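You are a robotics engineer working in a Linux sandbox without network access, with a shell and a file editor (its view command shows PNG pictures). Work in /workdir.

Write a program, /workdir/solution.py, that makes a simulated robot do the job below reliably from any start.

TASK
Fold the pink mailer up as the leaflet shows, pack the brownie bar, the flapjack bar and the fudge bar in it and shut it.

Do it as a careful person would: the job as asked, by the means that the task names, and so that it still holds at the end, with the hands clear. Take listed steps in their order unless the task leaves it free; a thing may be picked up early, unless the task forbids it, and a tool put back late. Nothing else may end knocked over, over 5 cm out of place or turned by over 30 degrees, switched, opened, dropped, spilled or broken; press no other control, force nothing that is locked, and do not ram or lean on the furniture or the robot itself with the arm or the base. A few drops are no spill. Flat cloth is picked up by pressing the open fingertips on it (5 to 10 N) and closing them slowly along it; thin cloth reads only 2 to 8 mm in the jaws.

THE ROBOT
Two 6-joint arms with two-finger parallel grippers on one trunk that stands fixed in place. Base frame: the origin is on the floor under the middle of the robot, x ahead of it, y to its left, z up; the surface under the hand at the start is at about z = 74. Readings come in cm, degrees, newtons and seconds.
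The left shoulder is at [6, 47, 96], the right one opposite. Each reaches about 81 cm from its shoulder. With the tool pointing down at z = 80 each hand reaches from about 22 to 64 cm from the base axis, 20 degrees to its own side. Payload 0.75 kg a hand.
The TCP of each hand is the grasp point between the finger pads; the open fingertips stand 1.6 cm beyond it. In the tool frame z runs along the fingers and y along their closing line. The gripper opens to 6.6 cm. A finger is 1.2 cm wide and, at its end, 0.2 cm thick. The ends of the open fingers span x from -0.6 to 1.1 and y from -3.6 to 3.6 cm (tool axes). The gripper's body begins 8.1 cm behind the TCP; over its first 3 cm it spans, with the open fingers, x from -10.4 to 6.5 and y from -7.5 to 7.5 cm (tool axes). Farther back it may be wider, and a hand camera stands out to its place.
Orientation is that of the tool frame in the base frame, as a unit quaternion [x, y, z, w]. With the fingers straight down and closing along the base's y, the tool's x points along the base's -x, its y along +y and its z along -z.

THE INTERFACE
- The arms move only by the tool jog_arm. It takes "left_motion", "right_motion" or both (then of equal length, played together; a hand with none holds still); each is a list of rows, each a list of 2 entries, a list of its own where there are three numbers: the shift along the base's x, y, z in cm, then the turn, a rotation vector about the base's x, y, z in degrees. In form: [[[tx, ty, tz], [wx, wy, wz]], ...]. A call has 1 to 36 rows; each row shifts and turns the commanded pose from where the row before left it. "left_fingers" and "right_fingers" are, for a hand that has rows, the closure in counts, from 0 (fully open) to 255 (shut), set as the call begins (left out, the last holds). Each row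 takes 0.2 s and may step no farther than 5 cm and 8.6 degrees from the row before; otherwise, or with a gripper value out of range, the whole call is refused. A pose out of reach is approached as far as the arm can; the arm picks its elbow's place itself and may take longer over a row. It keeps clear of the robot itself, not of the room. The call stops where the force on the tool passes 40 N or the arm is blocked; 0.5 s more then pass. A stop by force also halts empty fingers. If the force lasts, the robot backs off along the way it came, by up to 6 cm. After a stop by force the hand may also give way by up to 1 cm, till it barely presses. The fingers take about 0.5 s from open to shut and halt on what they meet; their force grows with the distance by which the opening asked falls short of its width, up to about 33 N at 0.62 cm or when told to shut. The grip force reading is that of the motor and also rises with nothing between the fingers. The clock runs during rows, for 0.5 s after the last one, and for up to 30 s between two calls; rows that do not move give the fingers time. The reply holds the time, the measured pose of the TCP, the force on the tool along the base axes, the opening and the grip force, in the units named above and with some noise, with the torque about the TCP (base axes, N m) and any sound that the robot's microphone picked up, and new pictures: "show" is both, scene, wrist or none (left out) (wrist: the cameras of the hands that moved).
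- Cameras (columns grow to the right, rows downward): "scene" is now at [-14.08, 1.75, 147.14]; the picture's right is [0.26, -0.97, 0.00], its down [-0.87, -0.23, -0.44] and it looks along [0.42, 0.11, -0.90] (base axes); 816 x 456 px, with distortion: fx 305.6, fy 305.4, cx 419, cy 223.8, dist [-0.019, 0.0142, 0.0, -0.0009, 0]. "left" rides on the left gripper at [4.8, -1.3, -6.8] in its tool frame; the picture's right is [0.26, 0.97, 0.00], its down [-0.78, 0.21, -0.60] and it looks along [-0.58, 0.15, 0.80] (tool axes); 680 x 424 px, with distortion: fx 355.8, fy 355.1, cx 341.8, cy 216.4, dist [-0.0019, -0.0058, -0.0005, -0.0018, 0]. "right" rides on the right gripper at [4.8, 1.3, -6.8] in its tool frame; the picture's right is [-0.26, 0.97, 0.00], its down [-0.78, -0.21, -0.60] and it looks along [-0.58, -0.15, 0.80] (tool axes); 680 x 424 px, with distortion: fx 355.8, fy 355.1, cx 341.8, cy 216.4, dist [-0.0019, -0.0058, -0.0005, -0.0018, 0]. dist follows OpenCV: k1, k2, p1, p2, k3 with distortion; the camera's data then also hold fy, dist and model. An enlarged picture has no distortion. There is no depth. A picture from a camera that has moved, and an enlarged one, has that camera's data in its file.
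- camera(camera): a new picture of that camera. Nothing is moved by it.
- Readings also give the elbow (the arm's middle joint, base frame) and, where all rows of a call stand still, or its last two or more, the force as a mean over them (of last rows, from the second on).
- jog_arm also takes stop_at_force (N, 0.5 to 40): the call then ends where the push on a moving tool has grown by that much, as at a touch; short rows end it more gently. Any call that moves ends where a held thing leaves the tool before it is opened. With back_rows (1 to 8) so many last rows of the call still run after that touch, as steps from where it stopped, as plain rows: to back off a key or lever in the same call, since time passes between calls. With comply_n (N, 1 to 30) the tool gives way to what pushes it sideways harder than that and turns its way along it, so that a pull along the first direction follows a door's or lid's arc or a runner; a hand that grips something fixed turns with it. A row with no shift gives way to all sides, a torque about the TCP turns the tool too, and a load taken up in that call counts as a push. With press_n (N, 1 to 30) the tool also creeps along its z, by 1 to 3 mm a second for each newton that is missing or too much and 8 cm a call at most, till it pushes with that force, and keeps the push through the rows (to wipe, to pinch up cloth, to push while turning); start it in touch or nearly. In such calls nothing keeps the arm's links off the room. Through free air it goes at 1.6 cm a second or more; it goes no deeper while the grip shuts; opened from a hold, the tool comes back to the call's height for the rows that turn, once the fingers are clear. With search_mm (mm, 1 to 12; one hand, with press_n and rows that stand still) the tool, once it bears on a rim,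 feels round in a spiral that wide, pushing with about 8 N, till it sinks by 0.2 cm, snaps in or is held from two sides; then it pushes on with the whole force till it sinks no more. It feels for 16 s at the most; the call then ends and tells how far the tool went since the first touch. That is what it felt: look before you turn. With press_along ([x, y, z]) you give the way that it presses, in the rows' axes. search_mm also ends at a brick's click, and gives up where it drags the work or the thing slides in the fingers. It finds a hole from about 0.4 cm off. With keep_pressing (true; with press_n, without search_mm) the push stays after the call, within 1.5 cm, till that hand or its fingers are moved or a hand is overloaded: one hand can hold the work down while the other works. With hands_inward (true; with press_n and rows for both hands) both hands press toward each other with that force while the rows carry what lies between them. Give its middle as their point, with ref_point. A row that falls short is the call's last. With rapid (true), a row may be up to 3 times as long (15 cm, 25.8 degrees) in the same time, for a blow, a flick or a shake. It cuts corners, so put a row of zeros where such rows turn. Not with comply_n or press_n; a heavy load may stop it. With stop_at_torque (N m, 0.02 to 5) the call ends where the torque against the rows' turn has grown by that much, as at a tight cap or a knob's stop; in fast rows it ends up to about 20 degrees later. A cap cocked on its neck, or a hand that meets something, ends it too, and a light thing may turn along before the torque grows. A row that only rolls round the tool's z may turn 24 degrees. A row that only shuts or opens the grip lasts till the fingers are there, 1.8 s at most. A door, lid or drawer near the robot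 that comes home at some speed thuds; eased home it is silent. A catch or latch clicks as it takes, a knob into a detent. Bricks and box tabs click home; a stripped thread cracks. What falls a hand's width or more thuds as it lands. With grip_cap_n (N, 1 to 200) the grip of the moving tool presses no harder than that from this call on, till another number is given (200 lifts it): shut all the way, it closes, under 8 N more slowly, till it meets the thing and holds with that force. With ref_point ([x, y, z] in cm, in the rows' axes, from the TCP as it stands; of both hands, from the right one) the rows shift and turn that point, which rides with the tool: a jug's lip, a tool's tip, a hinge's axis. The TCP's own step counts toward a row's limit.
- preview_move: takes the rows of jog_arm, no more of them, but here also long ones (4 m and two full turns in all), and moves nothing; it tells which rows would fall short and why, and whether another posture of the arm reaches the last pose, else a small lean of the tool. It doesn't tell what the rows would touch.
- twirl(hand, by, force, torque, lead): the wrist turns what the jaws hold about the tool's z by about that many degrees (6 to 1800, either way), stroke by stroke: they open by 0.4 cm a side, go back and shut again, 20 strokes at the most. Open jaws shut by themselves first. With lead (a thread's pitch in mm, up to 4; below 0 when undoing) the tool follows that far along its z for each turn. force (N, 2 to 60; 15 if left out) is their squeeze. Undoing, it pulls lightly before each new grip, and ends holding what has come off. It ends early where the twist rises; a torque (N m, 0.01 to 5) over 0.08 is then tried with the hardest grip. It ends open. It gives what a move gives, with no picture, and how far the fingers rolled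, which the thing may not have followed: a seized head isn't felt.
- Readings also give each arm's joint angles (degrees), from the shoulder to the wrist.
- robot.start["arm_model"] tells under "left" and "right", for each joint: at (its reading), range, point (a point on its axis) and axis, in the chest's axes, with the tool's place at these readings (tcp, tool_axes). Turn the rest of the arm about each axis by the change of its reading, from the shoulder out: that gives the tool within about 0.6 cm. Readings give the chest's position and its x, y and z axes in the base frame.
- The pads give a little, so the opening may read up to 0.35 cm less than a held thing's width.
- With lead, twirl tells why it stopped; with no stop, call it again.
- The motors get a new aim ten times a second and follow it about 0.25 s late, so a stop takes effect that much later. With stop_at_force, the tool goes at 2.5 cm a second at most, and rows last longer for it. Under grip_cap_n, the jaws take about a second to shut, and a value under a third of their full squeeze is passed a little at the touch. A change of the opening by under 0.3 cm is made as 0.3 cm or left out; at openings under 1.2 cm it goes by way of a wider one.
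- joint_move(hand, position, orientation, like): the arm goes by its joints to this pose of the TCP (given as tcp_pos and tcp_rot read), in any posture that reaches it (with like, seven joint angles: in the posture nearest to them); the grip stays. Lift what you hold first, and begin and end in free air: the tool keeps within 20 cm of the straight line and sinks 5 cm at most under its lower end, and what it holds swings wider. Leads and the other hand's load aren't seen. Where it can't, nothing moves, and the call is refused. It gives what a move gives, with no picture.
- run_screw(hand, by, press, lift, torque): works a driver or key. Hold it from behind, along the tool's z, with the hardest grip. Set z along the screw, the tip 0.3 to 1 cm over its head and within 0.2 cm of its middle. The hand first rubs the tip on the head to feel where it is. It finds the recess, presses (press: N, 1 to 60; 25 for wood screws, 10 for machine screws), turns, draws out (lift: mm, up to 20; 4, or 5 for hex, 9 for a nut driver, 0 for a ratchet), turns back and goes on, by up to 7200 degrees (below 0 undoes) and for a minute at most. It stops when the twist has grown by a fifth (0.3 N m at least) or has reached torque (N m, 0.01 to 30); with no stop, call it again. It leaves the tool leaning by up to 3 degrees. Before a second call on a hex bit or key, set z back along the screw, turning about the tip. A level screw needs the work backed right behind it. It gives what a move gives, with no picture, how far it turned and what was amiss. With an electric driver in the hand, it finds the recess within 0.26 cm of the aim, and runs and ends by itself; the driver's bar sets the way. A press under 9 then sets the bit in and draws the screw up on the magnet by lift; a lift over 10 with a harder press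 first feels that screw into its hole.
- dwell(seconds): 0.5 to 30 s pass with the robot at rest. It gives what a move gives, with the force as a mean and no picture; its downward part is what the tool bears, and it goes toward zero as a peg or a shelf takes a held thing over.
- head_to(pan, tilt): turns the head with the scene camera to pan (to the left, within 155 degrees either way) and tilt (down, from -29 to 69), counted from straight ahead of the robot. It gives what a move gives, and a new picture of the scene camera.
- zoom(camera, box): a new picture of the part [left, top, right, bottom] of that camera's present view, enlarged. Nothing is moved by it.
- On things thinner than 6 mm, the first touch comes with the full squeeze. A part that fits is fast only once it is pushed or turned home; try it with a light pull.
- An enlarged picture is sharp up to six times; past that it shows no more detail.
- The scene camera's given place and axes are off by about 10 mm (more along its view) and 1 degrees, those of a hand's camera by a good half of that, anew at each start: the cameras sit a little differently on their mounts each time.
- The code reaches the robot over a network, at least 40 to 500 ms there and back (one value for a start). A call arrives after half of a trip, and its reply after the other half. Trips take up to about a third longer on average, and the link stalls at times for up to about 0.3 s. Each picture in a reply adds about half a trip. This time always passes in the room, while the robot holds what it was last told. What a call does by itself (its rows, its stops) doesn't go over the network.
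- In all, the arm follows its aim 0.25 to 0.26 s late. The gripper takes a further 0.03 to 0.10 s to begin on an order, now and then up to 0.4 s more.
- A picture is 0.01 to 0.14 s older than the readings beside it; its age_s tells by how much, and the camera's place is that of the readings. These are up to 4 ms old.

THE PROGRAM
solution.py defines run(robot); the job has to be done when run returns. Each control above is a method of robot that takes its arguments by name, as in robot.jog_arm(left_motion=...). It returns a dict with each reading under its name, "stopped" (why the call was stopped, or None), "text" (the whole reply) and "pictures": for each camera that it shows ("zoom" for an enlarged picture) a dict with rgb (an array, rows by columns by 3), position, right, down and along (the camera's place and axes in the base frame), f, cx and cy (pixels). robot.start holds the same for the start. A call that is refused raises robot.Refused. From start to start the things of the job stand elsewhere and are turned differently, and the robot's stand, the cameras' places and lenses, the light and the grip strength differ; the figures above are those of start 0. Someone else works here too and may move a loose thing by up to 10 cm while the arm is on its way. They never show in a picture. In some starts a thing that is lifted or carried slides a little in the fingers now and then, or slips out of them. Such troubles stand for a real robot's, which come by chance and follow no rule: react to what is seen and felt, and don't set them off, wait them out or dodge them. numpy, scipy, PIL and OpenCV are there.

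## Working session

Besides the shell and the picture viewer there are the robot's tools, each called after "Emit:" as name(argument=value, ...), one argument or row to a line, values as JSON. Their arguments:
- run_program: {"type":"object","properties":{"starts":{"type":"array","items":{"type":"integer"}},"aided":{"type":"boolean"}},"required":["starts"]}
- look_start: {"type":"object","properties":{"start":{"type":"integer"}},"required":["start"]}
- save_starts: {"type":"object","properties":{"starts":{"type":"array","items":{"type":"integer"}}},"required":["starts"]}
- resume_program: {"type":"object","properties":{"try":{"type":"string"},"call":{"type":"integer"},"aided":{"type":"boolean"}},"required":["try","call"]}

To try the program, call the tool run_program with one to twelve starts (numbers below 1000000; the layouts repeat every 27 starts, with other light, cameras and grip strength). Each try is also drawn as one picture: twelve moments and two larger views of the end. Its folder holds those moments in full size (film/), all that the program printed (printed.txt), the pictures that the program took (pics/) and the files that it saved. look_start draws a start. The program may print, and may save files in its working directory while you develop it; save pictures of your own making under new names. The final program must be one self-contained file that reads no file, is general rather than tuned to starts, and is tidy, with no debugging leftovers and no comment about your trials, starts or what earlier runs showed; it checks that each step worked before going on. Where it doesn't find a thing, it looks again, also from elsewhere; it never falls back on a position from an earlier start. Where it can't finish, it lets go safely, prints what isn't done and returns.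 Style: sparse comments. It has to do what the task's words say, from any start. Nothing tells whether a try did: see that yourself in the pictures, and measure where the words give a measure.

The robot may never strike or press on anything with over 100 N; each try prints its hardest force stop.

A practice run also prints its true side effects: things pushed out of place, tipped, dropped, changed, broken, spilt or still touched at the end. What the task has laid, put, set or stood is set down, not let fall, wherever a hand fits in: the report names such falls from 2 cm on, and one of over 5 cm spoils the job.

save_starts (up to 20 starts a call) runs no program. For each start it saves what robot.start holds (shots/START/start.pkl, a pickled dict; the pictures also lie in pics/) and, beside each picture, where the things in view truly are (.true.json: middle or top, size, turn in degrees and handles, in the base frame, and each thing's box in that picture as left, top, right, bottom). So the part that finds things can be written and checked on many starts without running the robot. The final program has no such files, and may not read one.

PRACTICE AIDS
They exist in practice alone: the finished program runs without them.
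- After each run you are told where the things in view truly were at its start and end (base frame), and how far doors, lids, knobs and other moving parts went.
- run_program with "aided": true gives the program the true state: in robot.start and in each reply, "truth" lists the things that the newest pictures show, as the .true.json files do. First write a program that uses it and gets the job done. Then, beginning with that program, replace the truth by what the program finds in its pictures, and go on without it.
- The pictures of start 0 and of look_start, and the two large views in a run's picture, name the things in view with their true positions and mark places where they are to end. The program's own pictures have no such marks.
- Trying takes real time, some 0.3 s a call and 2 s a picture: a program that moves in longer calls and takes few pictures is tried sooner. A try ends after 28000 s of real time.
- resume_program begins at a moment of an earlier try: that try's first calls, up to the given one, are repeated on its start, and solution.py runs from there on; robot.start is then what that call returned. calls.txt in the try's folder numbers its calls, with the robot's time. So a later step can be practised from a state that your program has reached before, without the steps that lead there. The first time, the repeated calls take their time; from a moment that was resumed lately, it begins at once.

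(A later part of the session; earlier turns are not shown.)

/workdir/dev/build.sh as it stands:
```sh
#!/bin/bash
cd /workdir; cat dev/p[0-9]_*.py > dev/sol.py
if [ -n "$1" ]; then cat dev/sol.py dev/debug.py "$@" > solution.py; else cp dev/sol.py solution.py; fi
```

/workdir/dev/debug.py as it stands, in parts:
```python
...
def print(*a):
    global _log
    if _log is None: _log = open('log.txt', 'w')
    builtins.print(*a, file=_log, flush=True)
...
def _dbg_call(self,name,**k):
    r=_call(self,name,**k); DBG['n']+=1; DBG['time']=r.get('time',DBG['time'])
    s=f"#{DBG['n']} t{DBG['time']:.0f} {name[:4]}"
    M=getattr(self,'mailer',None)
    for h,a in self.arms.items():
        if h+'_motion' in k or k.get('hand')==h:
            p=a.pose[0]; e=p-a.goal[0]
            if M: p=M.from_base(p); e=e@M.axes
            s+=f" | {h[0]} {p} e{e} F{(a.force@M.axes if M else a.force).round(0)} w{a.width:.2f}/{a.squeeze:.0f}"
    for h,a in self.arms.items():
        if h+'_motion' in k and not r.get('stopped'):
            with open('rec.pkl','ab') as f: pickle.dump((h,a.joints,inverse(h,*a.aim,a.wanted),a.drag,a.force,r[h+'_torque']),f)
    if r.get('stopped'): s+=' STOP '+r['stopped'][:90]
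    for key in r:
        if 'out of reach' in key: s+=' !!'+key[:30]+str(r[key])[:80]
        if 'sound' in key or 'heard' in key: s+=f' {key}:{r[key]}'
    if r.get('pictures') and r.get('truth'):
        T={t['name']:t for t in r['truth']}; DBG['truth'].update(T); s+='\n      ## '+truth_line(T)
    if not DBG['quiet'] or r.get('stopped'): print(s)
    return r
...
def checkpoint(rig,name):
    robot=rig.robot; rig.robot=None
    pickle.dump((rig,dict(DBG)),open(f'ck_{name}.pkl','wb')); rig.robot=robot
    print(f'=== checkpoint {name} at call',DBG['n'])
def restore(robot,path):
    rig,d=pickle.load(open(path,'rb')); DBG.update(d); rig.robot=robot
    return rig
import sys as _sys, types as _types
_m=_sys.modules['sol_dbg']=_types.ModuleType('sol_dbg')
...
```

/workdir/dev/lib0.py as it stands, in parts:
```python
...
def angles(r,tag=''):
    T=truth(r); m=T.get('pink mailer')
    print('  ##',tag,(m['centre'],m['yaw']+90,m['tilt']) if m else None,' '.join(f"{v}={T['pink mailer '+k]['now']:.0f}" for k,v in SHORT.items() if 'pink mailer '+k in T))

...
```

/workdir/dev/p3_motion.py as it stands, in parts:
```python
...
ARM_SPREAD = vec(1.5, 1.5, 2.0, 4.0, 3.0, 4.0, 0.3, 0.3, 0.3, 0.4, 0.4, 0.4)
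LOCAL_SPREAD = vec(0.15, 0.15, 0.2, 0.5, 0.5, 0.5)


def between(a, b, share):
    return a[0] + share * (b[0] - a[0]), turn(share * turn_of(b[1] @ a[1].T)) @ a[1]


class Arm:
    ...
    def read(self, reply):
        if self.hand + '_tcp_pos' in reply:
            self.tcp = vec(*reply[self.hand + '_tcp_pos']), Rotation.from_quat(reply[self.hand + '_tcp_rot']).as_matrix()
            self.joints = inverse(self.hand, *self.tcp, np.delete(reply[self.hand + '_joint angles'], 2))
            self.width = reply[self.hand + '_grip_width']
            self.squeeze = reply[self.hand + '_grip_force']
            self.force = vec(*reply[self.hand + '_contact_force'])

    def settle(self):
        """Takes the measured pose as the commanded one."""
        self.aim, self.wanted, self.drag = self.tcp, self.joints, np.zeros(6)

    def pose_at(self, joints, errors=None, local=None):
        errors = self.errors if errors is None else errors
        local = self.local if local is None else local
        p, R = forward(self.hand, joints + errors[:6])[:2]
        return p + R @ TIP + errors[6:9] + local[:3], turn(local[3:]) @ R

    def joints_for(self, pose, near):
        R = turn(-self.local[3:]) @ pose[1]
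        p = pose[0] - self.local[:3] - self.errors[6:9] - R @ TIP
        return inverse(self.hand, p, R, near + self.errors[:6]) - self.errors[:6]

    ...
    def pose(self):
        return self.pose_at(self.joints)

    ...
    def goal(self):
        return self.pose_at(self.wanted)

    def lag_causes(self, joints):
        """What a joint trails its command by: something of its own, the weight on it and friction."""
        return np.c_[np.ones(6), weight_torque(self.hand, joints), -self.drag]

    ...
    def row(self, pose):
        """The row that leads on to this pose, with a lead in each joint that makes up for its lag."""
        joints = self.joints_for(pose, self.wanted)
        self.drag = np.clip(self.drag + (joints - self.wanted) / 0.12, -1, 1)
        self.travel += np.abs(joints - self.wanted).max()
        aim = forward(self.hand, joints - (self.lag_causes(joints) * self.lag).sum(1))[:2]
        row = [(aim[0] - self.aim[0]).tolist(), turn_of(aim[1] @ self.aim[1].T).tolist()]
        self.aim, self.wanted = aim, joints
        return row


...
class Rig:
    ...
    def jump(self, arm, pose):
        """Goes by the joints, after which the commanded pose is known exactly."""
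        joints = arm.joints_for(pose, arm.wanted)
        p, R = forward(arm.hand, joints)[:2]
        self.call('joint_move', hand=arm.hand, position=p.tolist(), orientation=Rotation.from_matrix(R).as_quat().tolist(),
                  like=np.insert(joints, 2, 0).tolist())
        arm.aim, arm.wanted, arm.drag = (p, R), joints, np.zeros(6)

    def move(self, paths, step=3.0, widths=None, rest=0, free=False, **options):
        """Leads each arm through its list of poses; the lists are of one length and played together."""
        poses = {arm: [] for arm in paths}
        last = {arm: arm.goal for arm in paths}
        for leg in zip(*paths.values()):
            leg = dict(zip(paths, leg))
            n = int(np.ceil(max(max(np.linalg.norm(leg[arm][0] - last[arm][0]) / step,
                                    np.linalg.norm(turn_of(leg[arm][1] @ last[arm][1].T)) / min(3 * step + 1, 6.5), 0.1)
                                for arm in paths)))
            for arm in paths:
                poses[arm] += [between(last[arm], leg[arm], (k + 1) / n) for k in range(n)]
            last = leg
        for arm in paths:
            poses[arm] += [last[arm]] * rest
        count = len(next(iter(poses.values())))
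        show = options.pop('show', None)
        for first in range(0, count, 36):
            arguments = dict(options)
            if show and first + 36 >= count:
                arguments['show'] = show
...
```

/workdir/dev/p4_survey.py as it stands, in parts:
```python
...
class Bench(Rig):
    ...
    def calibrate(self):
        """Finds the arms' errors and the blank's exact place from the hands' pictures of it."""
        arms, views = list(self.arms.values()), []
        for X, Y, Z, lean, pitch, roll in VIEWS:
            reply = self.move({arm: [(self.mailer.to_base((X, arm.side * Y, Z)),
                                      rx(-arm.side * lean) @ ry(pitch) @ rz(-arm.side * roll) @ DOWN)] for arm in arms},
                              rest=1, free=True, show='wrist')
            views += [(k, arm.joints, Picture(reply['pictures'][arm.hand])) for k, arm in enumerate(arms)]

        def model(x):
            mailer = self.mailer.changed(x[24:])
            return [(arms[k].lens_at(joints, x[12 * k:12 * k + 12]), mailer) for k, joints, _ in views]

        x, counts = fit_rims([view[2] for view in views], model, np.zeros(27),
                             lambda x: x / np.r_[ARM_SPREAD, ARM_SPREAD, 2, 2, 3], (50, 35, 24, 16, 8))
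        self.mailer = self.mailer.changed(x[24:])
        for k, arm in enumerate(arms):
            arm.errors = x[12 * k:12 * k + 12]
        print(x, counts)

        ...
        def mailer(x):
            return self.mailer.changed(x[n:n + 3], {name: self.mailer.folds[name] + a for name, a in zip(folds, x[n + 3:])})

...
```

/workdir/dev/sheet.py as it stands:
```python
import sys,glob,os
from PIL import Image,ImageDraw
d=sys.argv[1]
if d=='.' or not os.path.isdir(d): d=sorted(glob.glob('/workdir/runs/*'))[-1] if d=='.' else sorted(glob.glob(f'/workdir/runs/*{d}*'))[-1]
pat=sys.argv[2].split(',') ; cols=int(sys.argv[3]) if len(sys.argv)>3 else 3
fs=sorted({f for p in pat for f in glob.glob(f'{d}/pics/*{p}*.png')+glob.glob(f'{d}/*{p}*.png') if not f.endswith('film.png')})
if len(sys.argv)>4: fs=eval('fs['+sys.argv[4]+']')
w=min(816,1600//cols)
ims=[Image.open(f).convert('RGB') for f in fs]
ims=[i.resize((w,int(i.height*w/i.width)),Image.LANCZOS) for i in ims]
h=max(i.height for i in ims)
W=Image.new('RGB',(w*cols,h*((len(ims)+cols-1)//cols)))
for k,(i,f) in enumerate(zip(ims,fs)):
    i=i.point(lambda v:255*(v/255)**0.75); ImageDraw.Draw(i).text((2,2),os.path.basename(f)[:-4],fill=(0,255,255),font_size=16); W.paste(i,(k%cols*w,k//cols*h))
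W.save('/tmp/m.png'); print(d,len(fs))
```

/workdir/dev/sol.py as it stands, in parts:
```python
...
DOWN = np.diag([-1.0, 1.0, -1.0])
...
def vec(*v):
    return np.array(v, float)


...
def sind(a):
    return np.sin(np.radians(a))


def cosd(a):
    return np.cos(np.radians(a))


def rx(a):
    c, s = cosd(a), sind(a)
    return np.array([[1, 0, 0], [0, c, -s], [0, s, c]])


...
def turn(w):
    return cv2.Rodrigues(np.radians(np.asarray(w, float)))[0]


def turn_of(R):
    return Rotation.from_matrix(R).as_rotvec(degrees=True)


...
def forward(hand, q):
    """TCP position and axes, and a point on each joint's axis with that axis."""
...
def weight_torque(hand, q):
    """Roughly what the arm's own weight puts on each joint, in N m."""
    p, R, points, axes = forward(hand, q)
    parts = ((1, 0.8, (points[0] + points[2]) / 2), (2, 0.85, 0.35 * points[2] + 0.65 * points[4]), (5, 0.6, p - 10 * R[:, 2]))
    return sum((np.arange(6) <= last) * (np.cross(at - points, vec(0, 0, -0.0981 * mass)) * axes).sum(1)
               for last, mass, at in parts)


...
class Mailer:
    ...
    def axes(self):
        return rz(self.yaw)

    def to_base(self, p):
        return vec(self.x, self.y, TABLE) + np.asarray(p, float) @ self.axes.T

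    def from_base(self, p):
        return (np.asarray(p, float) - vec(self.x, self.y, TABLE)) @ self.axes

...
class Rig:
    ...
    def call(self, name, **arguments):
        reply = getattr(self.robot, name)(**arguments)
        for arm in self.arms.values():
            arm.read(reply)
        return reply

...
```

Emit:
resume_program(
  try="013_start7",
  call=10,
  aided=true,
)

```text
start 7: the program ran to its end; ended at 77 s after 33 calls; force stops 0; side effects: bake box is still touched; picture: runs/014_start7/film.png
truly, at the start (base frame, cm): pink mailer middle [33.8, 2.4, 74.1], turned -94.0 degrees; brownie bar middle [50.7, 26.0, 74.9], turned 96.0 degrees; pink mailer inside top [34.2, 2.3, 74.2], turned -94.0 degrees; flapjack bar middle [54.9, -37.2, 74.8], turned 18.0 degrees; fudge bar middle [46.4, -27.8, 74.8], turned 9.0 degrees; pink mailer right inner wall middle [32.4, -17.2, 74.1], turned to 0.0 degrees (shut 90.0, open 0.0); pink mailer right wall top middle [32.7, -13.8, 74.1], turned to 0.0 degrees (shut 90.0, open 0.0); pink mailer right outer wall middle [32.9, -10.4, 74.1], turned to 0.0 degrees (shut 90.0, open 0.0); pink mailer left outer wall middle [34.7, 15.1, 74.1], turned to 0.0 degrees (shut 90.0, open 0.0); pink mailer right back ear middle [42.1, -10.3, 74.1], turned to 0.0 degrees (shut 90.0, open 0.0); pink mailer left wall top middle [34.9, 18.6, 74.1], turned to 0.0 degrees (shut 90.0, open 0.0); pink mailer left front ear middle [25.5, 15.0, 74.1], turned to -0.0 degrees (shut 90.0, open 0.0); pink mailer left back ear middle [43.8, 13.8, 74.1], turned to 0.0 degrees (shut 90.0, open 0.0); pink mailer front wall middle [24.6, 3.0, 74.1], turned to 0.0 degrees (shut 90.0, open 0.0); pink mailer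 left inner wall middle [35.2, 21.9, 74.1], turned to 0.0 degrees (shut 90.0, open 0.0); pink mailer back wall middle [43.1, 1.7, 74.1], turned to -0.0 degrees (shut 90.0, open 0.0)
truly, at the end (base frame, cm): pink mailer middle [33.8, 2.4, 74.1], turned -94.0 degrees; brownie bar middle [50.7, 26.0, 74.9], turned 96.0 degrees; pink mailer inside top [34.2, 2.4, 74.2], turned -94.0 degrees; flapjack bar middle [54.9, -37.2, 74.8], turned 18.0 degrees; fudge bar middle [46.4, -27.8, 74.8], turned 9.0 degrees; pink mailer right inner wall middle [32.4, -17.2, 74.1], turned to 0.0 degrees (shut 90.0, open 0.0); pink mailer left outer wall middle [34.7, 15.2, 74.1], turned to 0.0 degrees (shut 90.0, open 0.0); pink mailer right wall top middle [32.7, -13.8, 74.1], turned to -0.0 degrees (shut 90.0, open 0.0); pink mailer left wall top middle [34.9, 18.6, 74.1], turned to -0.0 degrees (shut 90.0, open 0.0); pink mailer left back ear middle [43.8, 13.8, 74.1], turned to 0.0 degrees (shut 90.0, open 0.0); pink mailer back wall middle [43.1, 1.7, 74.1], turned to 0.0 degrees (shut 90.0, open 0.0); pink mailer left front ear middle [25.5, 15.1, 74.1], turned to 0.0 degrees (shut 90.0, open 0.0); pink mailer front wall middle [24.6, 3.0, 74.1], turned to 0.0 degrees (shut 90.0, open 0.0); pink mailer right outer wall middle [32.9, -10.4, 74.1], turned to -0.0 degrees (shut 90.0, open 0.0); pink mailer left inner wall middle [35.2, 21.9, 74.1], turned to -0.0 degrees (shut 90.0, open 0.0); pink mailer right back ear middle [42.1, -10.3, 74.1], turned to -0.0 degrees (shut 90.0, open 0.0)
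truly, parts that move: pink mailer right inner wall turns from 90 (shut) to 0 (open) degrees: 0 at the start, 0 to 0 on the way, 0 at the end; pink mailer right wall top turns from 90 (shut) to 0 (open) degrees: 0 at the start, 0 to 0 on the way, -0 at the end; pink mailer right outer wall turns from 90 (shut) to 0 (open) degrees: 0 at the start, 0 to 0 on the way, -0 at the end; pink mailer left outer wall turns from 90 (shut) to 0 (open) degrees: 0 at the start, 0 to 0 on the way, 0 at the end; pink mailer right back ear turns from 90 (shut) to 0 (open) degrees: 0 at the start, 0 to 0 on the way, -0 at the end; pink mailer left wall top turns from 90 (shut) to 0 (open) degrees: 0 at the start, 0 to 0 on the way, -0 at the end; pink mailer left front ear turns from 90 (shut) to 0 (open) degrees: -0 at the start, -0 to -0 on the way, 0 at the end; pink mailer left back ear turns from 90 (shut) to 0 (open) degrees: 0 at the start, 0 to 0 on the way, 0 at the end
```

```bash
cd /workdir; cat $(ls -d runs/* | tail -1)/log.txt
```

```text
#11 t27 jog_ | l [-0.01  4.98  0.1 ] e[ 0.19 -0.47  0.8 ] F[ 0. -2. 10.] w0.00/22
LEAN -8 0 0.4
#12 t29 jog_ | r [ -0.12 -23.6    1.92] e[-0.12  0.   -0.08] F[ 1. -2. -6.] w0.00/22
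#13 t31 jog_ | r [  0.01 -23.56  -0.22] e[0.01 0.04 0.48] F[-6. -8. 12.] w0.00/22
z0 -0.2168746330514466
#14 t33 jog_ | r [  0.17 -23.3   -0.19] e[ 0.17 -1.1   0.32] F[ -9. -18.  14.] w0.00/22
      ## [[33.8, 2.4, 74.1] -4 t0] 
y0 -23.302199223209346
#15 t34 jog_ | r [  0.16 -23.31  -0.19] e[ 0.16 -0.41  0.22] F[3. 4. 1.] w0.00/22
#16 t35 jog_ | r [  0.18 -23.22  -0.05] e[ 0.18 -0.33 -0.15] F[ 5.  5. -6.] w0.00/22
      ## [[33.8, 2.4, 74.1] -4 t0] 
#17 t37 jog_ | r [  0.01 -23.32   0.47] e[ 0.01 -0.48 -0.16] F[ 0. -1. -6.] w0.00/22
      ## [[33.8, 2.4, 74.1] -4 t0] 
#18 t39 jog_ | r [  0.09 -22.72   1.35] e[ 0.09 -0.03 -0.02] F[ 0. -0. -6.] w0.00/22
      ## [[33.8, 2.4, 74.1] -4 t0] 
#19 t40 jog_ | r [ -0.16 -23.99   2.88] e[-0.16  0.01 -0.12] F[ 5.  8. -6.] w0.00/22
      ## [[33.8, 2.4, 74.1] -4 t0] 
LEAN -15 0 0.4
#20 t41 jog_ | r [  0.04 -23.57   2.06] e[0.04 0.03 0.06] F[-4. -8.  2.] w0.00/22
#21 t43 jog_ | r [ -0.02 -23.49  -0.2 ] e[-0.02  0.11  0.5 ] F[-7. -9. 11.] w0.00/22
z0 -0.20231515766234054
#22 t45 jog_ | r [  0.11 -23.26  -0.2 ] e[ 0.11 -1.06  0.3 ] F[-10. -19.  14.] w0.00/22
      ## [[33.8, 2.4, 74.1] -4 t0] 
y0 -23.2602911702312
#23 t46 jog_ | r [  0.1  -23.27  -0.21] e[ 0.1  -0.41  0.2 ] F[3. 3. 2.] w0.00/22
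#24 t48 jog_ | r [  0.12 -23.2   -0.17] e[ 0.12 -0.35 -0.29] F[ 4.  5. -6.] w0.00/22
      ## [[33.8, 2.4, 74.1] -4 t0] 
#25 t49 jog_ | r [  0.11 -23.19   0.44] e[ 0.11 -0.39 -0.21] F[ 1.  2. -6.] w0.00/22
      ## [[33.8, 2.4, 74.1] -4 t0] 
#26 t51 jog_ | r [  0.14 -22.67   1.29] e[ 0.14 -0.02 -0.1 ] F[ 1. -1. -6.] w0.00/22
      ## [[33.8, 2.4, 74.1] -4 t0] 
#27 t52 jog_ | r [ -0.08 -23.9    2.93] e[-0.08  0.1  -0.07] F[ 4.  7. -6.] w0.00/22
      ## [[33.8, 2.4, 74.1] -4 t0] 
LEAN 6 5 0.4
#28 t54 jog_ | r [ -0.04 -21.2    2.17] e[-0.04 -0.09 -0.09] F[ 5.  8. -5.] w4.94/0
#29 t56 jog_ | r [ -0.06 -21.19   0.03] e[-0.06 -0.08  0.47] F[-4. -1. 13.] w4.99/1
z0 -0.23225449262190523
#30 t58 jog_ | r [  0.03 -21.06  -0.01] e[ 0.03 -1.34  0.26] F[-14. -22.  23.] w5.18/7
      ## [[33.8, 2.4, 74.1] -4 t0] 
y0 -23.54224555081852
#31 t59 jog_ | r [ -0.01 -21.13   0.02] e[-0.01 -0.48  0.19] F[1. 1. 5.] w5.05/3
#32 t61 jog_ | r [  0.21 -21.03   0.25] e[ 0.21 -0.39 -0.1 ] F[ 4.  4. -7.] w4.94/0
      ## [[33.8, 2.4, 74.1] -4 t0] 
#33 t62 jog_ | r [  0.11 -21.06   0.66] e[ 0.11 -0.47 -0.22] F[ 2. -1. -7.] w4.94/0
      ## [[33.8, 2.4, 74.1] -4 t0] 
#34 t64 jog_ | r [  0.12 -20.37   1.55] e[ 0.12  0.08 -0.07] F[-1. -1. -6.] w4.94/0
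      ## [[33.8, 2.4, 74.1] -4 t0] 
#35 t65 jog_ | r [  0.   -21.39   3.25] e[ 0.    0.12 -0.01] F[ 4.  6. -6.] w4.94/0
      ## [[33.8, 2.4, 74.1] -4 t0] 
LEAN 0 0 0.4
#36 t66 jog_ | r [  0.17 -23.48   2.22] e[0.17 0.12 0.22] F[ 0. -0.  3.] w0.00/22
#37 t68 jog_ | r [ -0.03 -23.68  -0.24] e[-0.03 -0.08  0.46] F[-2. -3. 16.] w0.00/22
z0 -0.24392324582954927
#38 t70 jog_ | r [  0.   -23.7   -0.25] e[ 0.   -1.5   0.29] F[-13. -23.  26.] w0.00/22
      ## [[33.8, 2.4, 74.1] -4 t0] 
y0 -23.69999122372649
#39 t72 jog_ | r [ -0.02 -23.71  -0.25] e[-0.02 -0.41  0.19] F[1. 3. 4.] w0.00/22
#40 t73 jog_ | r [  0.01 -23.62  -0.12] e[ 0.01 -0.33 -0.2 ] F[ 3.  4. -7.] w0.00/22
      ## [[33.8, 2.4, 74.1] -4 t0] 
#41 t75 jog_ | r [ -0.01 -23.63   0.37] e[-0.01 -0.39 -0.24] F[-0. -1. -5.] w0.00/22
      ## [[33.8, 2.4, 74.1] -4 t0] 
#42 t76 jog_ | r [  0.14 -23.11   1.19] e[ 0.14 -0.02 -0.15] F[ 1. -0. -7.] w0.00/22
      ## [[33.8, 2.4, 74.1] -4 t0] 
#43 t77 jog_ | r [ -0.07 -24.12   2.83] e[-0.07 -0.12 -0.17] F[ 4.  7. -5.] w0.00/22
      ## [[33.8, 2.4, 74.1] -4 t0] 
```

```bash
cd /workdir; cat > /tmp/k.py <<'E'
import sys,pickle,glob; sys.path.insert(0,'dev')
from sol import *
np.set_printoptions(precision=2,suppress=True,linewidth=200)
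D=[]
for fn in sys.argv[1:]:
  f=open(fn,'rb')
  try:
    while 1: D.append(pickle.load(f))
  except EOFError: pass
for sign in (1,):
  X=[];Y=[];G=[]
  for h,q,qa,drag,F,T in D:
    if h!='right': continue
    p,R,pts,ax=forward(h,q)
    tau=((np.cross((p-pts)/100,F)+sign*np.array(T))*ax).sum(1)
    X.append(q-qa);Y.append(tau);G.append(weight_torque(h,q))
  X,Y,G=map(np.array,(X,Y,G))
  for j in range(6):
    A=np.c_[Y[:,j],np.ones(len(X))]; c,*_=np.linalg.lstsq(A,X[:,j],rcond=None)
    print(j,'deg/Nm',c,'K',(57.3/c[0]).round(0),'res',np.std(A@c-X[:,j]).round(3),'range',Y[:,j].min().round(2),Y[:,j].max().round(2),G[:,j].mean().round(2))
E
python3 /tmp/k.py runs/014_start7/rec.pkl
```

```text
0 deg/Nm [0.73 0.04] K 79.0 res 0.205 range -1.96 0.81 0.0
1 deg/Nm [0.35 1.06] K 162.0 res 0.423 range -4.74 2.51 5.74
2 deg/Nm [0.18 0.39] K 327.0 res 0.167 range -2.8 7.3 2.14
3 deg/Nm [ 0.37 -0.14] K 157.0 res 0.209 range -0.72 0.31 0.02
4 deg/Nm [0.24 0.25] K 239.0 res 0.393 range -2.02 5.34 -0.05
5 deg/Nm [1.94 0.2 ] K 29.0 res 0.272 range -0.19 0.25 -0.0
```

```bash
cd /workdir; cat >> /tmp/k.py <<'E'
for d,x,y in list(zip([d for d in D if d[0]=='right'],X,Y))[:32]: print(x,y,d[4],d[5],d[3].round(0))
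E
python3 /tmp/k.py runs/014_start7/rec.pkl | tail -32 | cut -c1-170 | sed -n '1,8p;17,21p;25,30p'
```

```text
[-0.25  1.53  0.88  0.02 -0.17 -0.3 ] [-0.4   2.26  1.29 -0.34 -0.05 -0.19] [ 0.7 -1.6 -5.9] [0.0, -0.07, 0.2] [ 1. -1. -1.  1.  1.  1.]
[-0.18 -0.15  0.39  0.1   0.78 -0.16] [-0.3  -2.63  2.1  -0.04  2.21 -0.07] [-6.2 -7.4 12.4] [0.09, 0.09, 0.06] [ 1.  1. -0. -1. -1.  1.]
[-1.18 -0.15  1.47 -0.72  1.21  0.18] [-1.94 -1.41  6.09 -0.62  4.39 -0.08] [-10.3 -17.7  14.5] [0.02, -0.08, 0.1] [ 1.  1. -1.  1.  1.  1.]
[-0.02  1.27 -0.05 -0.36  0.8   0.78] [-0.04 -1.28 -2.31 -0.   -0.82  0.15] [3.7 4.1 1. ] [-0.2, 0.11, -0.17] [-1. -1.  1. -0. -1. -1.]
[-0.05  1.71  0.1  -0.38 -0.21  0.67] [-0.35  0.83 -2.05 -0.2  -1.62  0.08] [ 5.6  4.4 -6.3] [0.03, -0.12, -0.06] [-1. -1.  1.  0.  1. -1.]
[-0.18  1.73  0.56 -0.22  0.24  0.35] [-0.33  2.    0.98 -0.01 -0.18  0.08] [ 0.2 -0.8 -5.5] [0.07, -0.13, -0.06] [-1. -1.  0.  1.  1. -1.]
[-0.24  1.59  0.8  -0.13 -0.19  0.2 ] [-0.11  1.96  0.88 -0.1  -0.26 -0.12] [ 0.4 -0.5 -5.5] [0.12, -0.07, 0.13] [ 1. -1. -1.  1.  1. -1.]
[ 0.54  1.51  0.27 -0.05 -0.48  0.62] [ 0.34  0.48 -2.8   0.21 -2.02  0.13] [ 5.6  7.2 -5.8] [0.1, 0.0, -0.13] [-1. -1.  1.  1.  1. -1.]
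[ 0.39  1.47  0.11 -0.31 -0.1   0.37] [ 0.42  0.51 -2.67  0.27 -1.59  0.09] [ 5.3  7.5 -5.2] [-0.13, 0.06, -0.09] [-1. -1.  1.  1. -1. -1.]
[ 0.18 -0.37  0.2   0.21  0.73  0.01] [ 0.81 -3.97 -0.66  0.24  1.    0.11] [-3.8 -0.6 13.3] [-0.54, 0.19, -0.09] [-1.  1.  1.  1. -1. -1.]
[-1.64 -0.43  1.81 -0.02  1.61 -0.27] [-1.54 -3.21  7.3  -0.69  5.22  0.25] [-15.4 -21.1  22.7] [-0.61, -0.1, -0.24] [ 1.  1. -1. -1.  1.  1.]
[-0.16  1.19  0.01 -0.21  1.31  0.36] [-0.43 -1.79 -1.06 -0.01  0.21  0.2 ] [1.4 0.5 5.4] [-0.55, 0.25, -0.17] [-1. -1.  1.  1. -1. -1.]
[-0.15  1.61  0.13 -0.46  0.05  0.07] [-0.1   1.83 -0.81 -0.06 -0.96 -0.06] [ 3.8  3.4 -7.4] [0.04, 0.0, 0.06] [-1. -1.  1. -0.  1.  1.]
[-0.1   0.13  0.28 -0.06 -0.13 -0.03] [-0.04 -1.   -0.47 -0.05 -0.03 -0.07] [ 0.  -0.4  2.6] [0.11, -0.01, 0.07] [ 0.  1.  0. -1.  1.  1.]
[-0.01 -0.57  0.24 -0.27  0.6   0.14] [-0.18 -4.74 -0.8  -0.1   1.03 -0.02] [-2.4 -3.1 15.6] [-0.15, 0.15, 0.02] [ 0.  1.  1. -1. -1.  1.]
[-1.54 -0.54  1.68 -0.57  1.99 -0.2 ] [-1.96 -4.56  6.74 -0.72  5.34 -0.06] [-14.9 -22.   26.4] [0.09, -0.12, 0.06] [ 1.  1. -1. -1.  1.  1.]
[ 0.04  0.99  0.15 -0.22  0.85  0.52] [ 0.25 -1.78 -1.61  0.11 -0.23  0.08] [1.3 2.5 4.1] [-0.26, 0.14, -0.08] [-1. -1.  1. -1. -1. -1.]
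[ 0.04  1.49  0.38 -0.11 -0.38  0.44] [ 0.07  1.19 -1.41  0.04 -1.25  0.04] [ 3.8  4.1 -6.6] [0.05, -0.1, -0.04] [-1. -1.  1. -1.  1. -1.]
[-0.11  1.73  0.41 -0.18  0.32  0.45] [-0.26  2.03  1.34 -0.13  0.12 -0.03] [-0.3 -1.4 -5.1] [0.05, -0.08, 0.03] [-0. -1.  0. -1.  1. -0.]
```

```bash
cd /workdir; python3 - <<'E'
s=open('dev/p3_motion.py').read()
s=s.replace('''LOCAL_SPREAD =''','''GIVE = vec(0.7, 0.2, 0.19, 0.7, 0.38, 2.0)
LOCAL_SPREAD =''')
s=s.replace('''def between(a, b, share):
    return a[0] + share * (b[0] - a[0]), turn(share * turn_of(b[1] @ a[1].T)) @ a[1]
''','''class Pose:
    """A place and axes for the fingertips, and the force with which they are to push there."""

    def __init__(self, at, axes, push=(0, 0, 0)):
        self.at, self.axes, self.push = np.asarray(at, float), axes, np.asarray(push, float)

    def toward(self, other, share):
        return Pose(self.at + share * (other.at - self.at), turn(share * turn_of(other.axes @ self.axes.T)) @ self.axes,
                    self.push + share * (other.push - self.push))

    def shifted(self, by, push=(0, 0, 0)):
        return Pose(self.at + by, self.axes, push)

    def rows_to(self, other, step):
        return int(np.ceil(max(np.linalg.norm(other.at - self.at) / step, np.linalg.norm(other.push - self.push) / 4,
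                               np.linalg.norm(turn_of(other.axes @ self.axes.T)) / min(3 * step + 1, 6.5), 0.1)))
''')
s=s.replace("self.aim, self.wanted, self.drag = self.tcp, self.joints, np.zeros(6)","self.aim, self.wanted, self.drag, self.push = self.tcp, self.joints, np.zeros(6), np.zeros(3)")
s=s.replace('''        R = turn(-self.local[3:]) @ pose[1]
        p = pose[0] -''','''        R = turn(-self.local[3:]) @ pose.axes
        p = pose.at -''')
s=s.replace("return self.pose_at(self.joints)","return Pose(*self.pose_at(self.joints))").replace("return self.pose_at(self.wanted)","return Pose(*self.pose_at(self.wanted), self.push)")
s=s.replace('''        aim = forward(self.hand, joints - (self.lag_causes(joints) * self.lag).sum(1))[:2]
''','''        points, axes = forward(self.hand, joints)[2:]
        torque = (np.cross(pose.at - points, pose.push / 100) * axes).sum(1)
        aim = forward(self.hand, joints - (self.lag_causes(joints) * self.lag).sum(1) + GIVE * torque)[:2]
''').replace("self.aim, self.wanted = aim, joints","self.aim, self.wanted, self.push = aim, joints, pose.push")
a=s.index("            n = int(np.ceil(max(max("); b=s.index("            last = leg")
s=s[:a]+'''            n = max(last[arm].rows_to(leg[arm], step) for arm in paths)
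            for arm in paths:
                poses[arm] += [last[arm].toward(leg[arm], (k + 1) / n) for k in range(n)]
'''+s[b:]
s=s.replace("arm.aim, arm.wanted, arm.drag = (p, R), joints, np.zeros(6)","arm.aim, arm.wanted, arm.drag, arm.push = (p, R), joints, np.zeros(6), np.zeros(3)")
open('dev/p3_motion.py','w').write(s)
s=open('dev/p4_survey.py').read()
s=s.replace("""[(self.mailer.to_base((X, arm.side * Y, Z)),
                                      rx""","""[Pose(self.mailer.to_base((X, arm.side * Y, Z)),
                                          rx""")
open('dev/p4_survey.py','w').write(s)
s=open('dev/debug.py').read()
s=s.replace("p=a.pose[0]; e=p-a.goal[0]","p=a.pose.at; e=p-a.goal.at").replace("    return rig\n","    for a in rig.arms.values(): a.__dict__.setdefault('push',np.zeros(3))\n    return rig\n")
open('dev/debug.py','w').write(s)
E
cat > /tmp/e.py <<'E'
def run(robot):
    g=restore(robot,'../013_start7/ck_a.pkl'); L,R=g.arms['left'],g.arms['right']
    B=g.mailer.axes
    P=lambda *p: g.mailer.to_base(p)
    H=B@rx(-30)@DOWN
    g.move({L:[Pose(P(0,5,0.1),H),Pose(P(0,5,0.1),H,(0,0,-12))]},step=.3)
    for lean,w,pre,X in ((-10,0,3,0),(6,5,3,0),(-10,0,6,0)):
        print('LEAN',lean,w,pre)
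        T=B@rx(lean)@DOWN
        off=T@vec(0,w/2,0) if w else vec(0,0,0)
        if off@B[:,1]<0: off=-off
        Q=lambda p,f=(0,0,0):Pose(P(*p)+off,T,B@vec(*f))
        g.move({R:[Q((X,-23.2,2))]},widths={R:w},rest=1,free=True)
        g.move({R:[Q((X,-23.2,.5)),Q((X,-23.2,-.25)),Q((X,-23.2,-.25),(0,0,-8))]},step=.4)
        p0=g.mailer.from_base(R.pose.at-off); print('p0',p0)
        g.move({L:[Pose(P(0,4.2,0.1),H,B@vec(0,-5,-12))]},step=.15,show='both')
        R.wanted=R.joints
        for a in (0,3,8,15):
            g.move({R:[Q(p0+vec(0,6.13*(1-cosd(a)),6.13*sind(a)),(0,pre,-4*(a==0)))]},step=.1,show='wrist')
        g.move({R:[Q((X,-24,3))]},show='wrist')
        g.move({L:[Pose(P(0,5,0.1),H,B@vec(0,4,-12)),Pose(P(0,5,0.1),H,B@vec(0,0,-12))]},step=.15,show='both')
E
dev/build.sh /tmp/e.py
```

```text
(no output)
```

Emit:
resume_program(
  try="013_start7",
  call=10,
  aided=true,
)

```text
start 7: the program ran to its end; ended at 75 s after 28 calls; force stops 0; side effects: bake box is still touched; picture: runs/015_start7/film.png
truly, at the start (base frame, cm): pink mailer middle [33.8, 2.4, 74.1], turned -94.0 degrees; brownie bar middle [50.7, 26.0, 74.9], turned 96.0 degrees; pink mailer inside top [34.2, 2.3, 74.2], turned -94.0 degrees; flapjack bar middle [54.9, -37.2, 74.8], turned 18.0 degrees; fudge bar middle [46.4, -27.8, 74.8], turned 9.0 degrees; pink mailer right inner wall middle [32.4, -17.2, 74.1], turned to 0.0 degrees (shut 90.0, open 0.0); pink mailer right wall top middle [32.7, -13.8, 74.1], turned to 0.0 degrees (shut 90.0, open 0.0); pink mailer right outer wall middle [32.9, -10.4, 74.1], turned to 0.0 degrees (shut 90.0, open 0.0); pink mailer left outer wall middle [34.7, 15.1, 74.1], turned to 0.0 degrees (shut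 90.0, open 0.0); pink mailer right back ear middle [42.1, -10.3, 74.1], turned to 0.0 degrees (shut 90.0, open 0.0); pink mailer left wall top middle [34.9, 18.6, 74.1], turned to 0.0 degrees (shut 90.0, open 0.0); pink mailer left front ear middle [25.5, 15.0, 74.1], turned to -0.0 degrees (shut 90.0, open 0.0); pink mailer left back ear middle [43.8, 13.8, 74.1], turned to 0.0 degrees (shut 90.0, open 0.0); pink mailer front wall middle [24.6, 3.0, 74.1], turned to 0.0 degrees (shut 90.0, open 0.0); pink mailer left inner wall middle [35.2, 21.9, 74.1], turned to 0.0 degrees (shut 90.0, open 0.0); pink mailer back wall middle [43.1, 1.7, 74.1], turned to -0.0 degrees (shut 90.0, open 0.0)
truly, at the end (base frame, cm): pink mailer middle [33.6, 2.6, 74.1], turned -94.0 degrees; pink mailer inside top [34.0, 2.6, 74.2], turned -94.0 degrees; flapjack bar middle [54.9, -37.2, 74.8], turned 18.0 degrees; fudge bar middle [46.4, -27.8, 74.8], turned 9.0 degrees; pink mailer right inner wall middle [32.1, -16.9, 74.1], turned to 0.1 degrees (shut 90.0, open 0.0); pink mailer left outer wall middle [34.6, 15.4, 74.1], turned to 0.0 degrees (shut 90.0, open 0.0); pink mailer right wall top middle [32.4, -13.6, 74.1], turned to -0.1 degrees (shut 90.0, open 0.0); pink mailer left wall top middle [34.9, 18.8, 74.1], turned to 0.0 degrees (shut 90.0, open 0.0); pink mailer back wall middle [42.9, 1.9, 74.1], turned to 0.0 degrees (shut 90.0, open 0.0); pink mailer left back ear middle [43.7, 13.9, 74.1], turned to 0.0 degrees (shut 90.0, open 0.0); pink mailer front wall middle [24.4, 3.3, 74.1], turned to 0.0 degrees (shut 90.0, open 0.0); pink mailer left front ear middle [25.4, 15.3, 74.1], turned to 0.0 degrees (shut 90.0, open 0.0); pink mailer right outer wall middle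 [32.6, -10.1, 74.1], turned to 0.0 degrees (shut 90.0, open 0.0); pink mailer left inner wall middle [35.1, 22.2, 74.1], turned to -0.0 degrees (shut 90.0, open 0.0); pink mailer right back ear middle [41.8, -10.1, 74.1], turned to 0.0 degrees (shut 90.0, open 0.0); pink mailer right front ear middle [23.6, -8.7, 74.1], turned to 0.0 degrees (shut 90.0, open 0.0)
truly, parts that move: pink mailer right inner wall turns from 90 (shut) to 0 (open) degrees: 0 at the start, 0 to 7 on the way, 0.1 at the end; pink mailer right wall top turns from 90 (shut) to 0 (open) degrees: 0 at the start, -0.1 to 6.8 on the way, -0.1 at the end; pink mailer right outer wall turns from 90 (shut) to 0 (open) degrees: 0 at the start, 0 to 1.3 on the way, 0 at the end; pink mailer left outer wall turns from 90 (shut) to 0 (open) degrees: 0 at the start, 0 to 0 on the way, 0 at the end; pink mailer right back ear turns from 90 (shut) to 0 (open) degrees: 0 at the start, 0 to 0 on the way, 0 at the end; pink mailer left wall top turns from 90 (shut) to 0 (open) degrees: 0 at the start, 0 to 0 on the way, 0 at the end; pink mailer left front ear turns from 90 (shut) to 0 (open) degrees: -0 at the start, -0 to -0 on the way, 0 at the end; pink mailer left back ear turns from 90 (shut) to 0 (open) degrees: 0 at the start, 0 to 0 on the way, 0 at the end
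```

```bash
cd /workdir; cat $(ls -d runs/* | tail -1)/log.txt
```

```text
#11 t27 jog_ | l [-0.04  4.84  0.11] e[-0.04 -0.16  0.01] F[-3.  1. 12.] w0.00/22
LEAN -10 0 3
#12 t28 jog_ | r [ -0.02 -23.14   2.04] e[-0.02  0.06  0.04] F[-6. -7.  3.] w0.00/21
#13 t30 jog_ | r [  0.05 -23.18  -0.22] e[0.05 0.02 0.03] F[-1. -3.  8.] w0.00/22
p0 [  0.05 -23.18  -0.22]
#14 t32 jog_ | l [0.07 4.37 0.12] e[0.07 0.17 0.02] F[-5. 12. 14.] w0.00/22
      ## [[33.9, 1.9, 74.1] -4 t0] 
#15 t34 jog_ | r [  0.05 -23.18  -0.22] e[ 0.01 -0.    0.  ] F[ 1. -2.  6.] w0.00/22
      ## [[33.9, 1.9, 74.1] -4 t0] 
#16 t35 jog_ | r [ -0.1  -23.18  -0.06] e[-0.14 -0.01 -0.16] F[ 3.  2. -8.] w0.00/22
      ## [[33.9, 1.9, 74.1] -4 t0] rt=0.4 ri=0.4
#17 t37 jog_ | r [ -0.06 -23.15   0.48] e[-0.11 -0.04 -0.15] F[ 1.  1. -6.] w0.00/22
      ## [[33.9, 1.9, 74.1] -4 t0] rt=2.7 ri=2.8
#18 t39 jog_ | r [ -0.01 -23.08   1.2 ] e[-0.06 -0.11 -0.16] F[-0. -4. -6.] w0.00/22
      ## [[33.9, 1.9, 74.1] -4 t0] ro=1.3 rt=4.9 ri=4.9
#19 t40 jog_ | r [ -0.14 -24.02   2.81] e[-0.14 -0.02 -0.19] F[ 5.  7. -6.] w0.00/22
      ## [[33.9, 1.9, 74.1] -4 t0] rt=0.3 ri=0.5
#20 t42 jog_ | l [-0.17  5.02  0.13] e[-0.17  0.02  0.03] F[ 6. -7.  3.] w0.00/22
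      ## [[33.7, 2.5, 74.1] -4 t0] rt=0.3 ri=0.5
LEAN 6 5 3
#21 t44 jog_ | r [ -0.18 -20.75   2.18] e[-0.18 -0.04 -0.09] F[ 4.  6. -4.] w4.94/0
#22 t46 jog_ | r [  0.   -20.81   0.03] e[ 0.   -0.1   0.02] F[-2. -1. 14.] w4.92/0
p0 [  0.   -23.3   -0.23]
#23 t48 jog_ | l [0.04 4.37 0.1 ] e[0.04 0.17 0.  ] F[-5. 10. 14.] w0.00/23
      ## [[33.8, 1.9, 74.1] -4 t0] rt=0.3 ri=0.5
#24 t49 jog_ | r [  0.01 -20.82   0.03] e[ 0.01 -0.   -0.  ] F[-3. -4.  9.] w4.94/0
      ## [[33.8, 1.8, 74.1] -4 t0] rt=0.3 ri=0.5
#25 t51 jog_ | r [ -0.01 -20.81   0.22] e[-0.01 -0.   -0.13] F[ 1. -1. -7.] w4.94/0
      ## [[33.8, 1.8, 74.1] -4 t0] rt=0.3 ri=0.5
#26 t53 jog_ | r [  0.11 -20.51   0.96] e[0.11 0.24 0.07] F[ 0.  0. -6.] w4.94/0
      ## [[33.8, 1.8, 74.1] -4 t0] rt=0.3 ri=0.5
#27 t55 jog_ | r [ -0.09 -20.22   1.65] e[-0.09  0.38  0.03] F[ 2.  0. -6.] w4.94/0
      ## [[33.8, 1.7, 74.1] -4 t0] rt=0.3 ri=0.5
#28 t56 jog_ | r [  0.16 -21.61   3.06] e[ 0.16 -0.1  -0.2 ] F[ 4.  6. -5.] w4.94/0
      ## [[33.8, 1.7, 74.1] -4 t0] rt=0.3 ri=0.5
#29 t58 jog_ | l [-0.2   5.1   0.12] e[-0.2   0.1   0.02] F[ 4. -6.  5.] w0.00/22
      ## [[33.7, 2.5, 74.1] -4 t0] rt=0.3 ri=0.5
LEAN -10 0 6
#30 t60 jog_ | r [  0.16 -23.17   2.06] e[0.16 0.03 0.06] F[-4. -7.  1.] w0.00/22
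#31 t62 jog_ | r [  0.11 -22.93  -0.21] e[0.11 0.27 0.04] F[ 1. -1. 11.] w0.00/22
p0 [  0.11 -22.93  -0.21]
#32 t64 jog_ | l [-0.03  4.75  0.1 ] e[-0.03  0.55 -0.  ] F[-6. 14. 17.] w0.00/22
      ## [[33.8, 2.2, 74.1] -4 t0] rt=0.4 ri=0.5
#33 t65 jog_ | r [  0.12 -22.94  -0.21] e[ 0.01 -0.01 -0.01] F[ -4. -12.   7.] w0.00/22
      ## [[33.8, 2.2, 74.1] -4 t0] rt=0.4 ri=0.5
#34 t67 jog_ | r [  0.06 -22.97  -0.01] e[-0.05 -0.04 -0.13] F[ 4. -1. -6.] w0.00/22
      ## [[33.8, 2.2, 74.1] -4 t0] rt=1.2 ri=1.4
#35 t69 jog_ | r [  0.07 -22.91   0.49] e[-0.04 -0.04 -0.16] F[ 2. -2. -7.] w0.00/22
      ## [[33.8, 2.2, 74.1] -4 t0] rt=3.5 ri=3.8
#36 t71 jog_ | r [  0.09 -22.8    1.23] e[-0.02 -0.08 -0.15] F[ 1. -5. -6.] w0.00/22
      ## [[33.8, 2.2, 74.1] -4 t0] rt=6.8 ri=7.0
#37 t72 jog_ | r [ -0.07 -24.08   2.71] e[-0.07 -0.08 -0.29] F[ 5.  8. -6.] w0.00/22
      ## [[33.8, 2.0, 74.1] -4 t0] 
#38 t74 jog_ | l [-0.22  5.05  0.11] e[-0.22  0.05  0.01] F[ 4. -6.  5.] w0.00/22
      ## [[33.6, 2.6, 74.1] -4 t0] 
```

```bash
cd /workdir
cat > /tmp/e.py <<'E'
def run(robot):
    g=restore(robot,'../013_start7/ck_a.pkl'); L,R=g.arms['left'],g.arms['right']
    B=g.mailer.axes
    P=lambda *p: g.mailer.to_base(p)
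    H=B@rx(-30)@DOWN
    g.move({L:[Pose(P(0,5,0.1),H),Pose(P(0,5,0.1),H,(0,0,-12))]},step=.3)
    X=-8.6; T=B@rx(-10)@DOWN
    Q=lambda p,f=(0,0,0):Pose(P(*p),T,B@vec(*f))
    g.move({R:[Q((0,-23.2,3)),Q((X,-15.5,3)),Q((X,-15.5,1.5))]},rest=1,free=True)
    g.move({R:[Q((X,-15.5,.5)),Q((X,-15.5,-.25)),Q((X,-15.5,-.25),(0,0,-8))]},step=.4)
    p0=g.mailer.from_base(R.pose.at); print('p0',p0)
    g.move({L:[Pose(P(0,4.3,0.1),H,B@vec(0,-5,-12))]},step=.15,show='both')
    R.wanted=R.joints; pre=4; r=5.6
    for a in (0,5,15,25,35,45,55,65):
        g.move({R:[Q(p0+vec(0,r*(1-cosd(a)),r*sind(a)),(0,pre*cosd(a),-pre*sind(a)-4*(a==0)))]},step=.15,show='wrist' if a else None)
    g.move({R:[Q(p0+vec(0,-2,r+1.5))]},show='wrist')
    g.call('dwell',seconds=3); g.call('camera',camera='right')
    checkpoint(g,'b')
E
dev/build.sh /tmp/e.py
```

```text
(no output)
```

Emit:
resume_program(
  try="013_start7",
  call=10,
  aided=true,
)

```text
start 7: the program ran to its end; ended at 53 s after 15 calls; force stops 0; side effects: bake box is still touched; picture: runs/016_start7/film.png
truly, at the start (base frame, cm): pink mailer middle [33.8, 2.4, 74.1], turned -94.0 degrees; brownie bar middle [50.7, 26.0, 74.9], turned 96.0 degrees; pink mailer inside top [34.2, 2.3, 74.2], turned -94.0 degrees; flapjack bar middle [54.9, -37.2, 74.8], turned 18.0 degrees; fudge bar middle [46.4, -27.8, 74.8], turned 9.0 degrees; pink mailer right inner wall middle [32.4, -17.2, 74.1], turned to 0.0 degrees (shut 90.0, open 0.0); pink mailer right wall top middle [32.7, -13.8, 74.1], turned to 0.0 degrees (shut 90.0, open 0.0); pink mailer right outer wall middle [32.9, -10.4, 74.1], turned to 0.0 degrees (shut 90.0, open 0.0); pink mailer left outer wall middle [34.7, 15.1,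 74.1], turned to 0.0 degrees (shut 90.0, open 0.0); pink mailer right back ear middle [42.1, -10.3, 74.1], turned to 0.0 degrees (shut 90.0, open 0.0); pink mailer left wall top middle [34.9, 18.6, 74.1], turned to 0.0 degrees (shut 90.0, open 0.0); pink mailer left front ear middle [25.5, 15.0, 74.1], turned to -0.0 degrees (shut 90.0, open 0.0); pink mailer left back ear middle [43.8, 13.8, 74.1], turned to 0.0 degrees (shut 90.0, open 0.0); pink mailer front wall middle [24.6, 3.0, 74.1], turned to 0.0 degrees (shut 90.0, open 0.0); pink mailer left inner wall middle [35.2, 21.9, 74.1], turned to 0.0 degrees (shut 90.0, open 0.0); pink mailer back wall middle [43.1, 1.7, 74.1], turned to -0.0 degrees (shut 90.0, open 0.0)
truly, at the end (base frame, cm): pink mailer middle [33.8, 1.8, 74.1], turned -94.0 degrees; pink mailer inside top [34.2, 1.8, 74.2], turned -94.0 degrees; flapjack bar middle [54.9, -37.2, 74.8], turned 18.0 degrees; pink mailer left outer wall middle [34.8, 14.6, 74.1], turned to 0.0 degrees (shut 90.0, open 0.0); pink mailer right front ear middle [23.9, -9.2, 75.5], turned to 30.2 degrees (shut 90.0, open 0.0); pink mailer left wall top middle [35.0, 18.0, 74.1], turned to -0.0 degrees (shut 90.0, open 0.0); pink mailer back wall middle [43.1, 1.1, 74.1], turned to 0.0 degrees (shut 90.0, open 0.0); pink mailer left back ear middle [43.8, 13.2, 74.1], turned to 0.0 degrees (shut 90.0, open 0.0); pink mailer front wall middle [24.6, 2.5, 74.1], turned to 0.0 degrees (shut 90.0, open 0.0); pink mailer left front ear middle [25.6, 14.5, 74.1], turned to 0.0 degrees (shut 90.0, open 0.0); pink mailer right wall top middle [32.6, -14.4, 74.1], turned to 0.0 degrees (shut 90.0, open 0.0); pink mailer right inner wall middle [32.4, -17.7, 74.1], turned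 to -0.0 degrees (shut 90.0, open 0.0); pink mailer right outer wall middle [32.9, -10.9, 74.1], turned to -0.0 degrees (shut 90.0, open 0.0); pink mailer left inner wall middle [35.3, 21.4, 74.1], turned to -0.0 degrees (shut 90.0, open 0.0); pink mailer lid middle [52.3, 0.5, 74.1], turned to -0.0 degrees (shut 90.0, open 0.0); pink mailer left lid wing middle [53.2, 11.6, 74.1], turned to 0.0 degrees (shut 90.0, open 0.0)
truly, parts that move: pink mailer right inner wall turns from 90 (shut) to 0 (open) degrees: 0 at the start, 0 to 0 on the way, -0 at the end; pink mailer right wall top turns from 90 (shut) to 0 (open) degrees: 0 at the start, 0 to 0 on the way, 0 at the end; pink mailer right outer wall turns from 90 (shut) to 0 (open) degrees: 0 at the start, 0 to 0 on the way, -0 at the end; pink mailer left outer wall turns from 90 (shut) to 0 (open) degrees: 0 at the start, 0 to 0 on the way, 0 at the end; pink mailer right back ear turns from 90 (shut) to 0 (open) degrees: 0 at the start, 0 to 0 on the way, 0 at the end; pink mailer left wall top turns from 90 (shut) to 0 (open) degrees: 0 at the start, 0 to 0 on the way, -0 at the end; pink mailer left front ear turns from 90 (shut) to 0 (open) degrees: -0 at the start, -0 to -0 on the way, 0 at the end; pink mailer left back ear turns from 90 (shut) to 0 (open) degrees: 0 at the start, 0 to 0 on the way, 0 at the end
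```

```bash
cd /workdir; cat $(ls -d runs/* | tail -1)/log.txt; python3 dev/sheet.py . right 4 1:
```

```text
#11 t27 jog_ | l [-0.04  4.84  0.11] e[-0.04 -0.16  0.01] F[-3.  1. 12.] w0.00/22
#12 t29 jog_ | r [ -8.69 -15.47   1.65] e[-0.09  0.03  0.15] F[-2. -2.  4.] w0.00/21
#13 t31 jog_ | r [ -8.68 -15.47  -0.18] e[-0.08  0.03  0.07] F[-0. -2. 11.] w0.00/22
p0 [ -8.68 -15.47  -0.18]
#14 t33 jog_ | l [0.05 4.46 0.11] e[0.05 0.16 0.01] F[-4.  9. 14.] w0.00/22
      ## [[33.8, 2.0, 74.1] -4 t0] 
#15 t34 jog_ | r [ -8.68 -15.47  -0.18] e[ 0. -0.  0.] F[-2. -8.  9.] w0.00/22
#16 t36 jog_ | r [ -8.68 -15.47   0.07] e[-0.   -0.03 -0.24] F[ 1. -3. -6.] w0.00/22
      ## [[33.8, 1.9, 74.1] -4 t0] rfe=2.9
#17 t38 jog_ | r [ -8.72 -15.36   1.04] e[-0.04 -0.08 -0.23] F[ 1. -3. -6.] w0.00/22
      ## [[33.8, 1.9, 74.1] -4 t0] rfe=12
#18 t40 jog_ | r [ -8.73 -15.09   1.84] e[-0.05 -0.15 -0.35] F[ 1. -5.  0.] w0.00/22
      ## [[33.8, 1.9, 74.1] -4 t0] rfe=21
#19 t42 jog_ | r [ -8.72 -14.56   2.93] e[-0.04 -0.1  -0.1 ] F[-1. -6.  1.] w0.00/22
      ## [[33.8, 1.9, 74.1] -4 t0] rfe=34
#20 t44 jog_ | r [ -8.68 -13.9    3.68] e[-0.01 -0.07 -0.1 ] F[ 0. -6. -2.] w0.00/22
      ## [[33.8, 1.9, 74.1] -4 t0] rfe=45
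#21 t46 jog_ | r [ -8.69 -13.13   4.37] e[-0.01 -0.04 -0.04] F[ -3. -11.   3.] w0.00/22
      ## [[33.8, 1.9, 74.1] -4 t0] rfe=56
#22 t48 jog_ | r [ -8.71 -12.33   4.84] e[-0.03 -0.1  -0.06] F[ -3. -12.   5.] w0.00/22
      ## [[33.8, 1.9, 74.1] -4 t0] rfe=65
#23 t50 jog_ | r [ -8.59 -17.52   6.5 ] e[ 0.09 -0.05 -0.42] F[ 2.  8. -5.] w0.00/22
      ## [[33.8, 1.9, 74.1] -4 t0] rfe=30
#24 t53 dwel
#25 t53 came
      ## [[33.8, 1.8, 74.1] -4 t0] rfe=30
=== checkpoint b at call 25
/workdir/runs/016_start7 8
```

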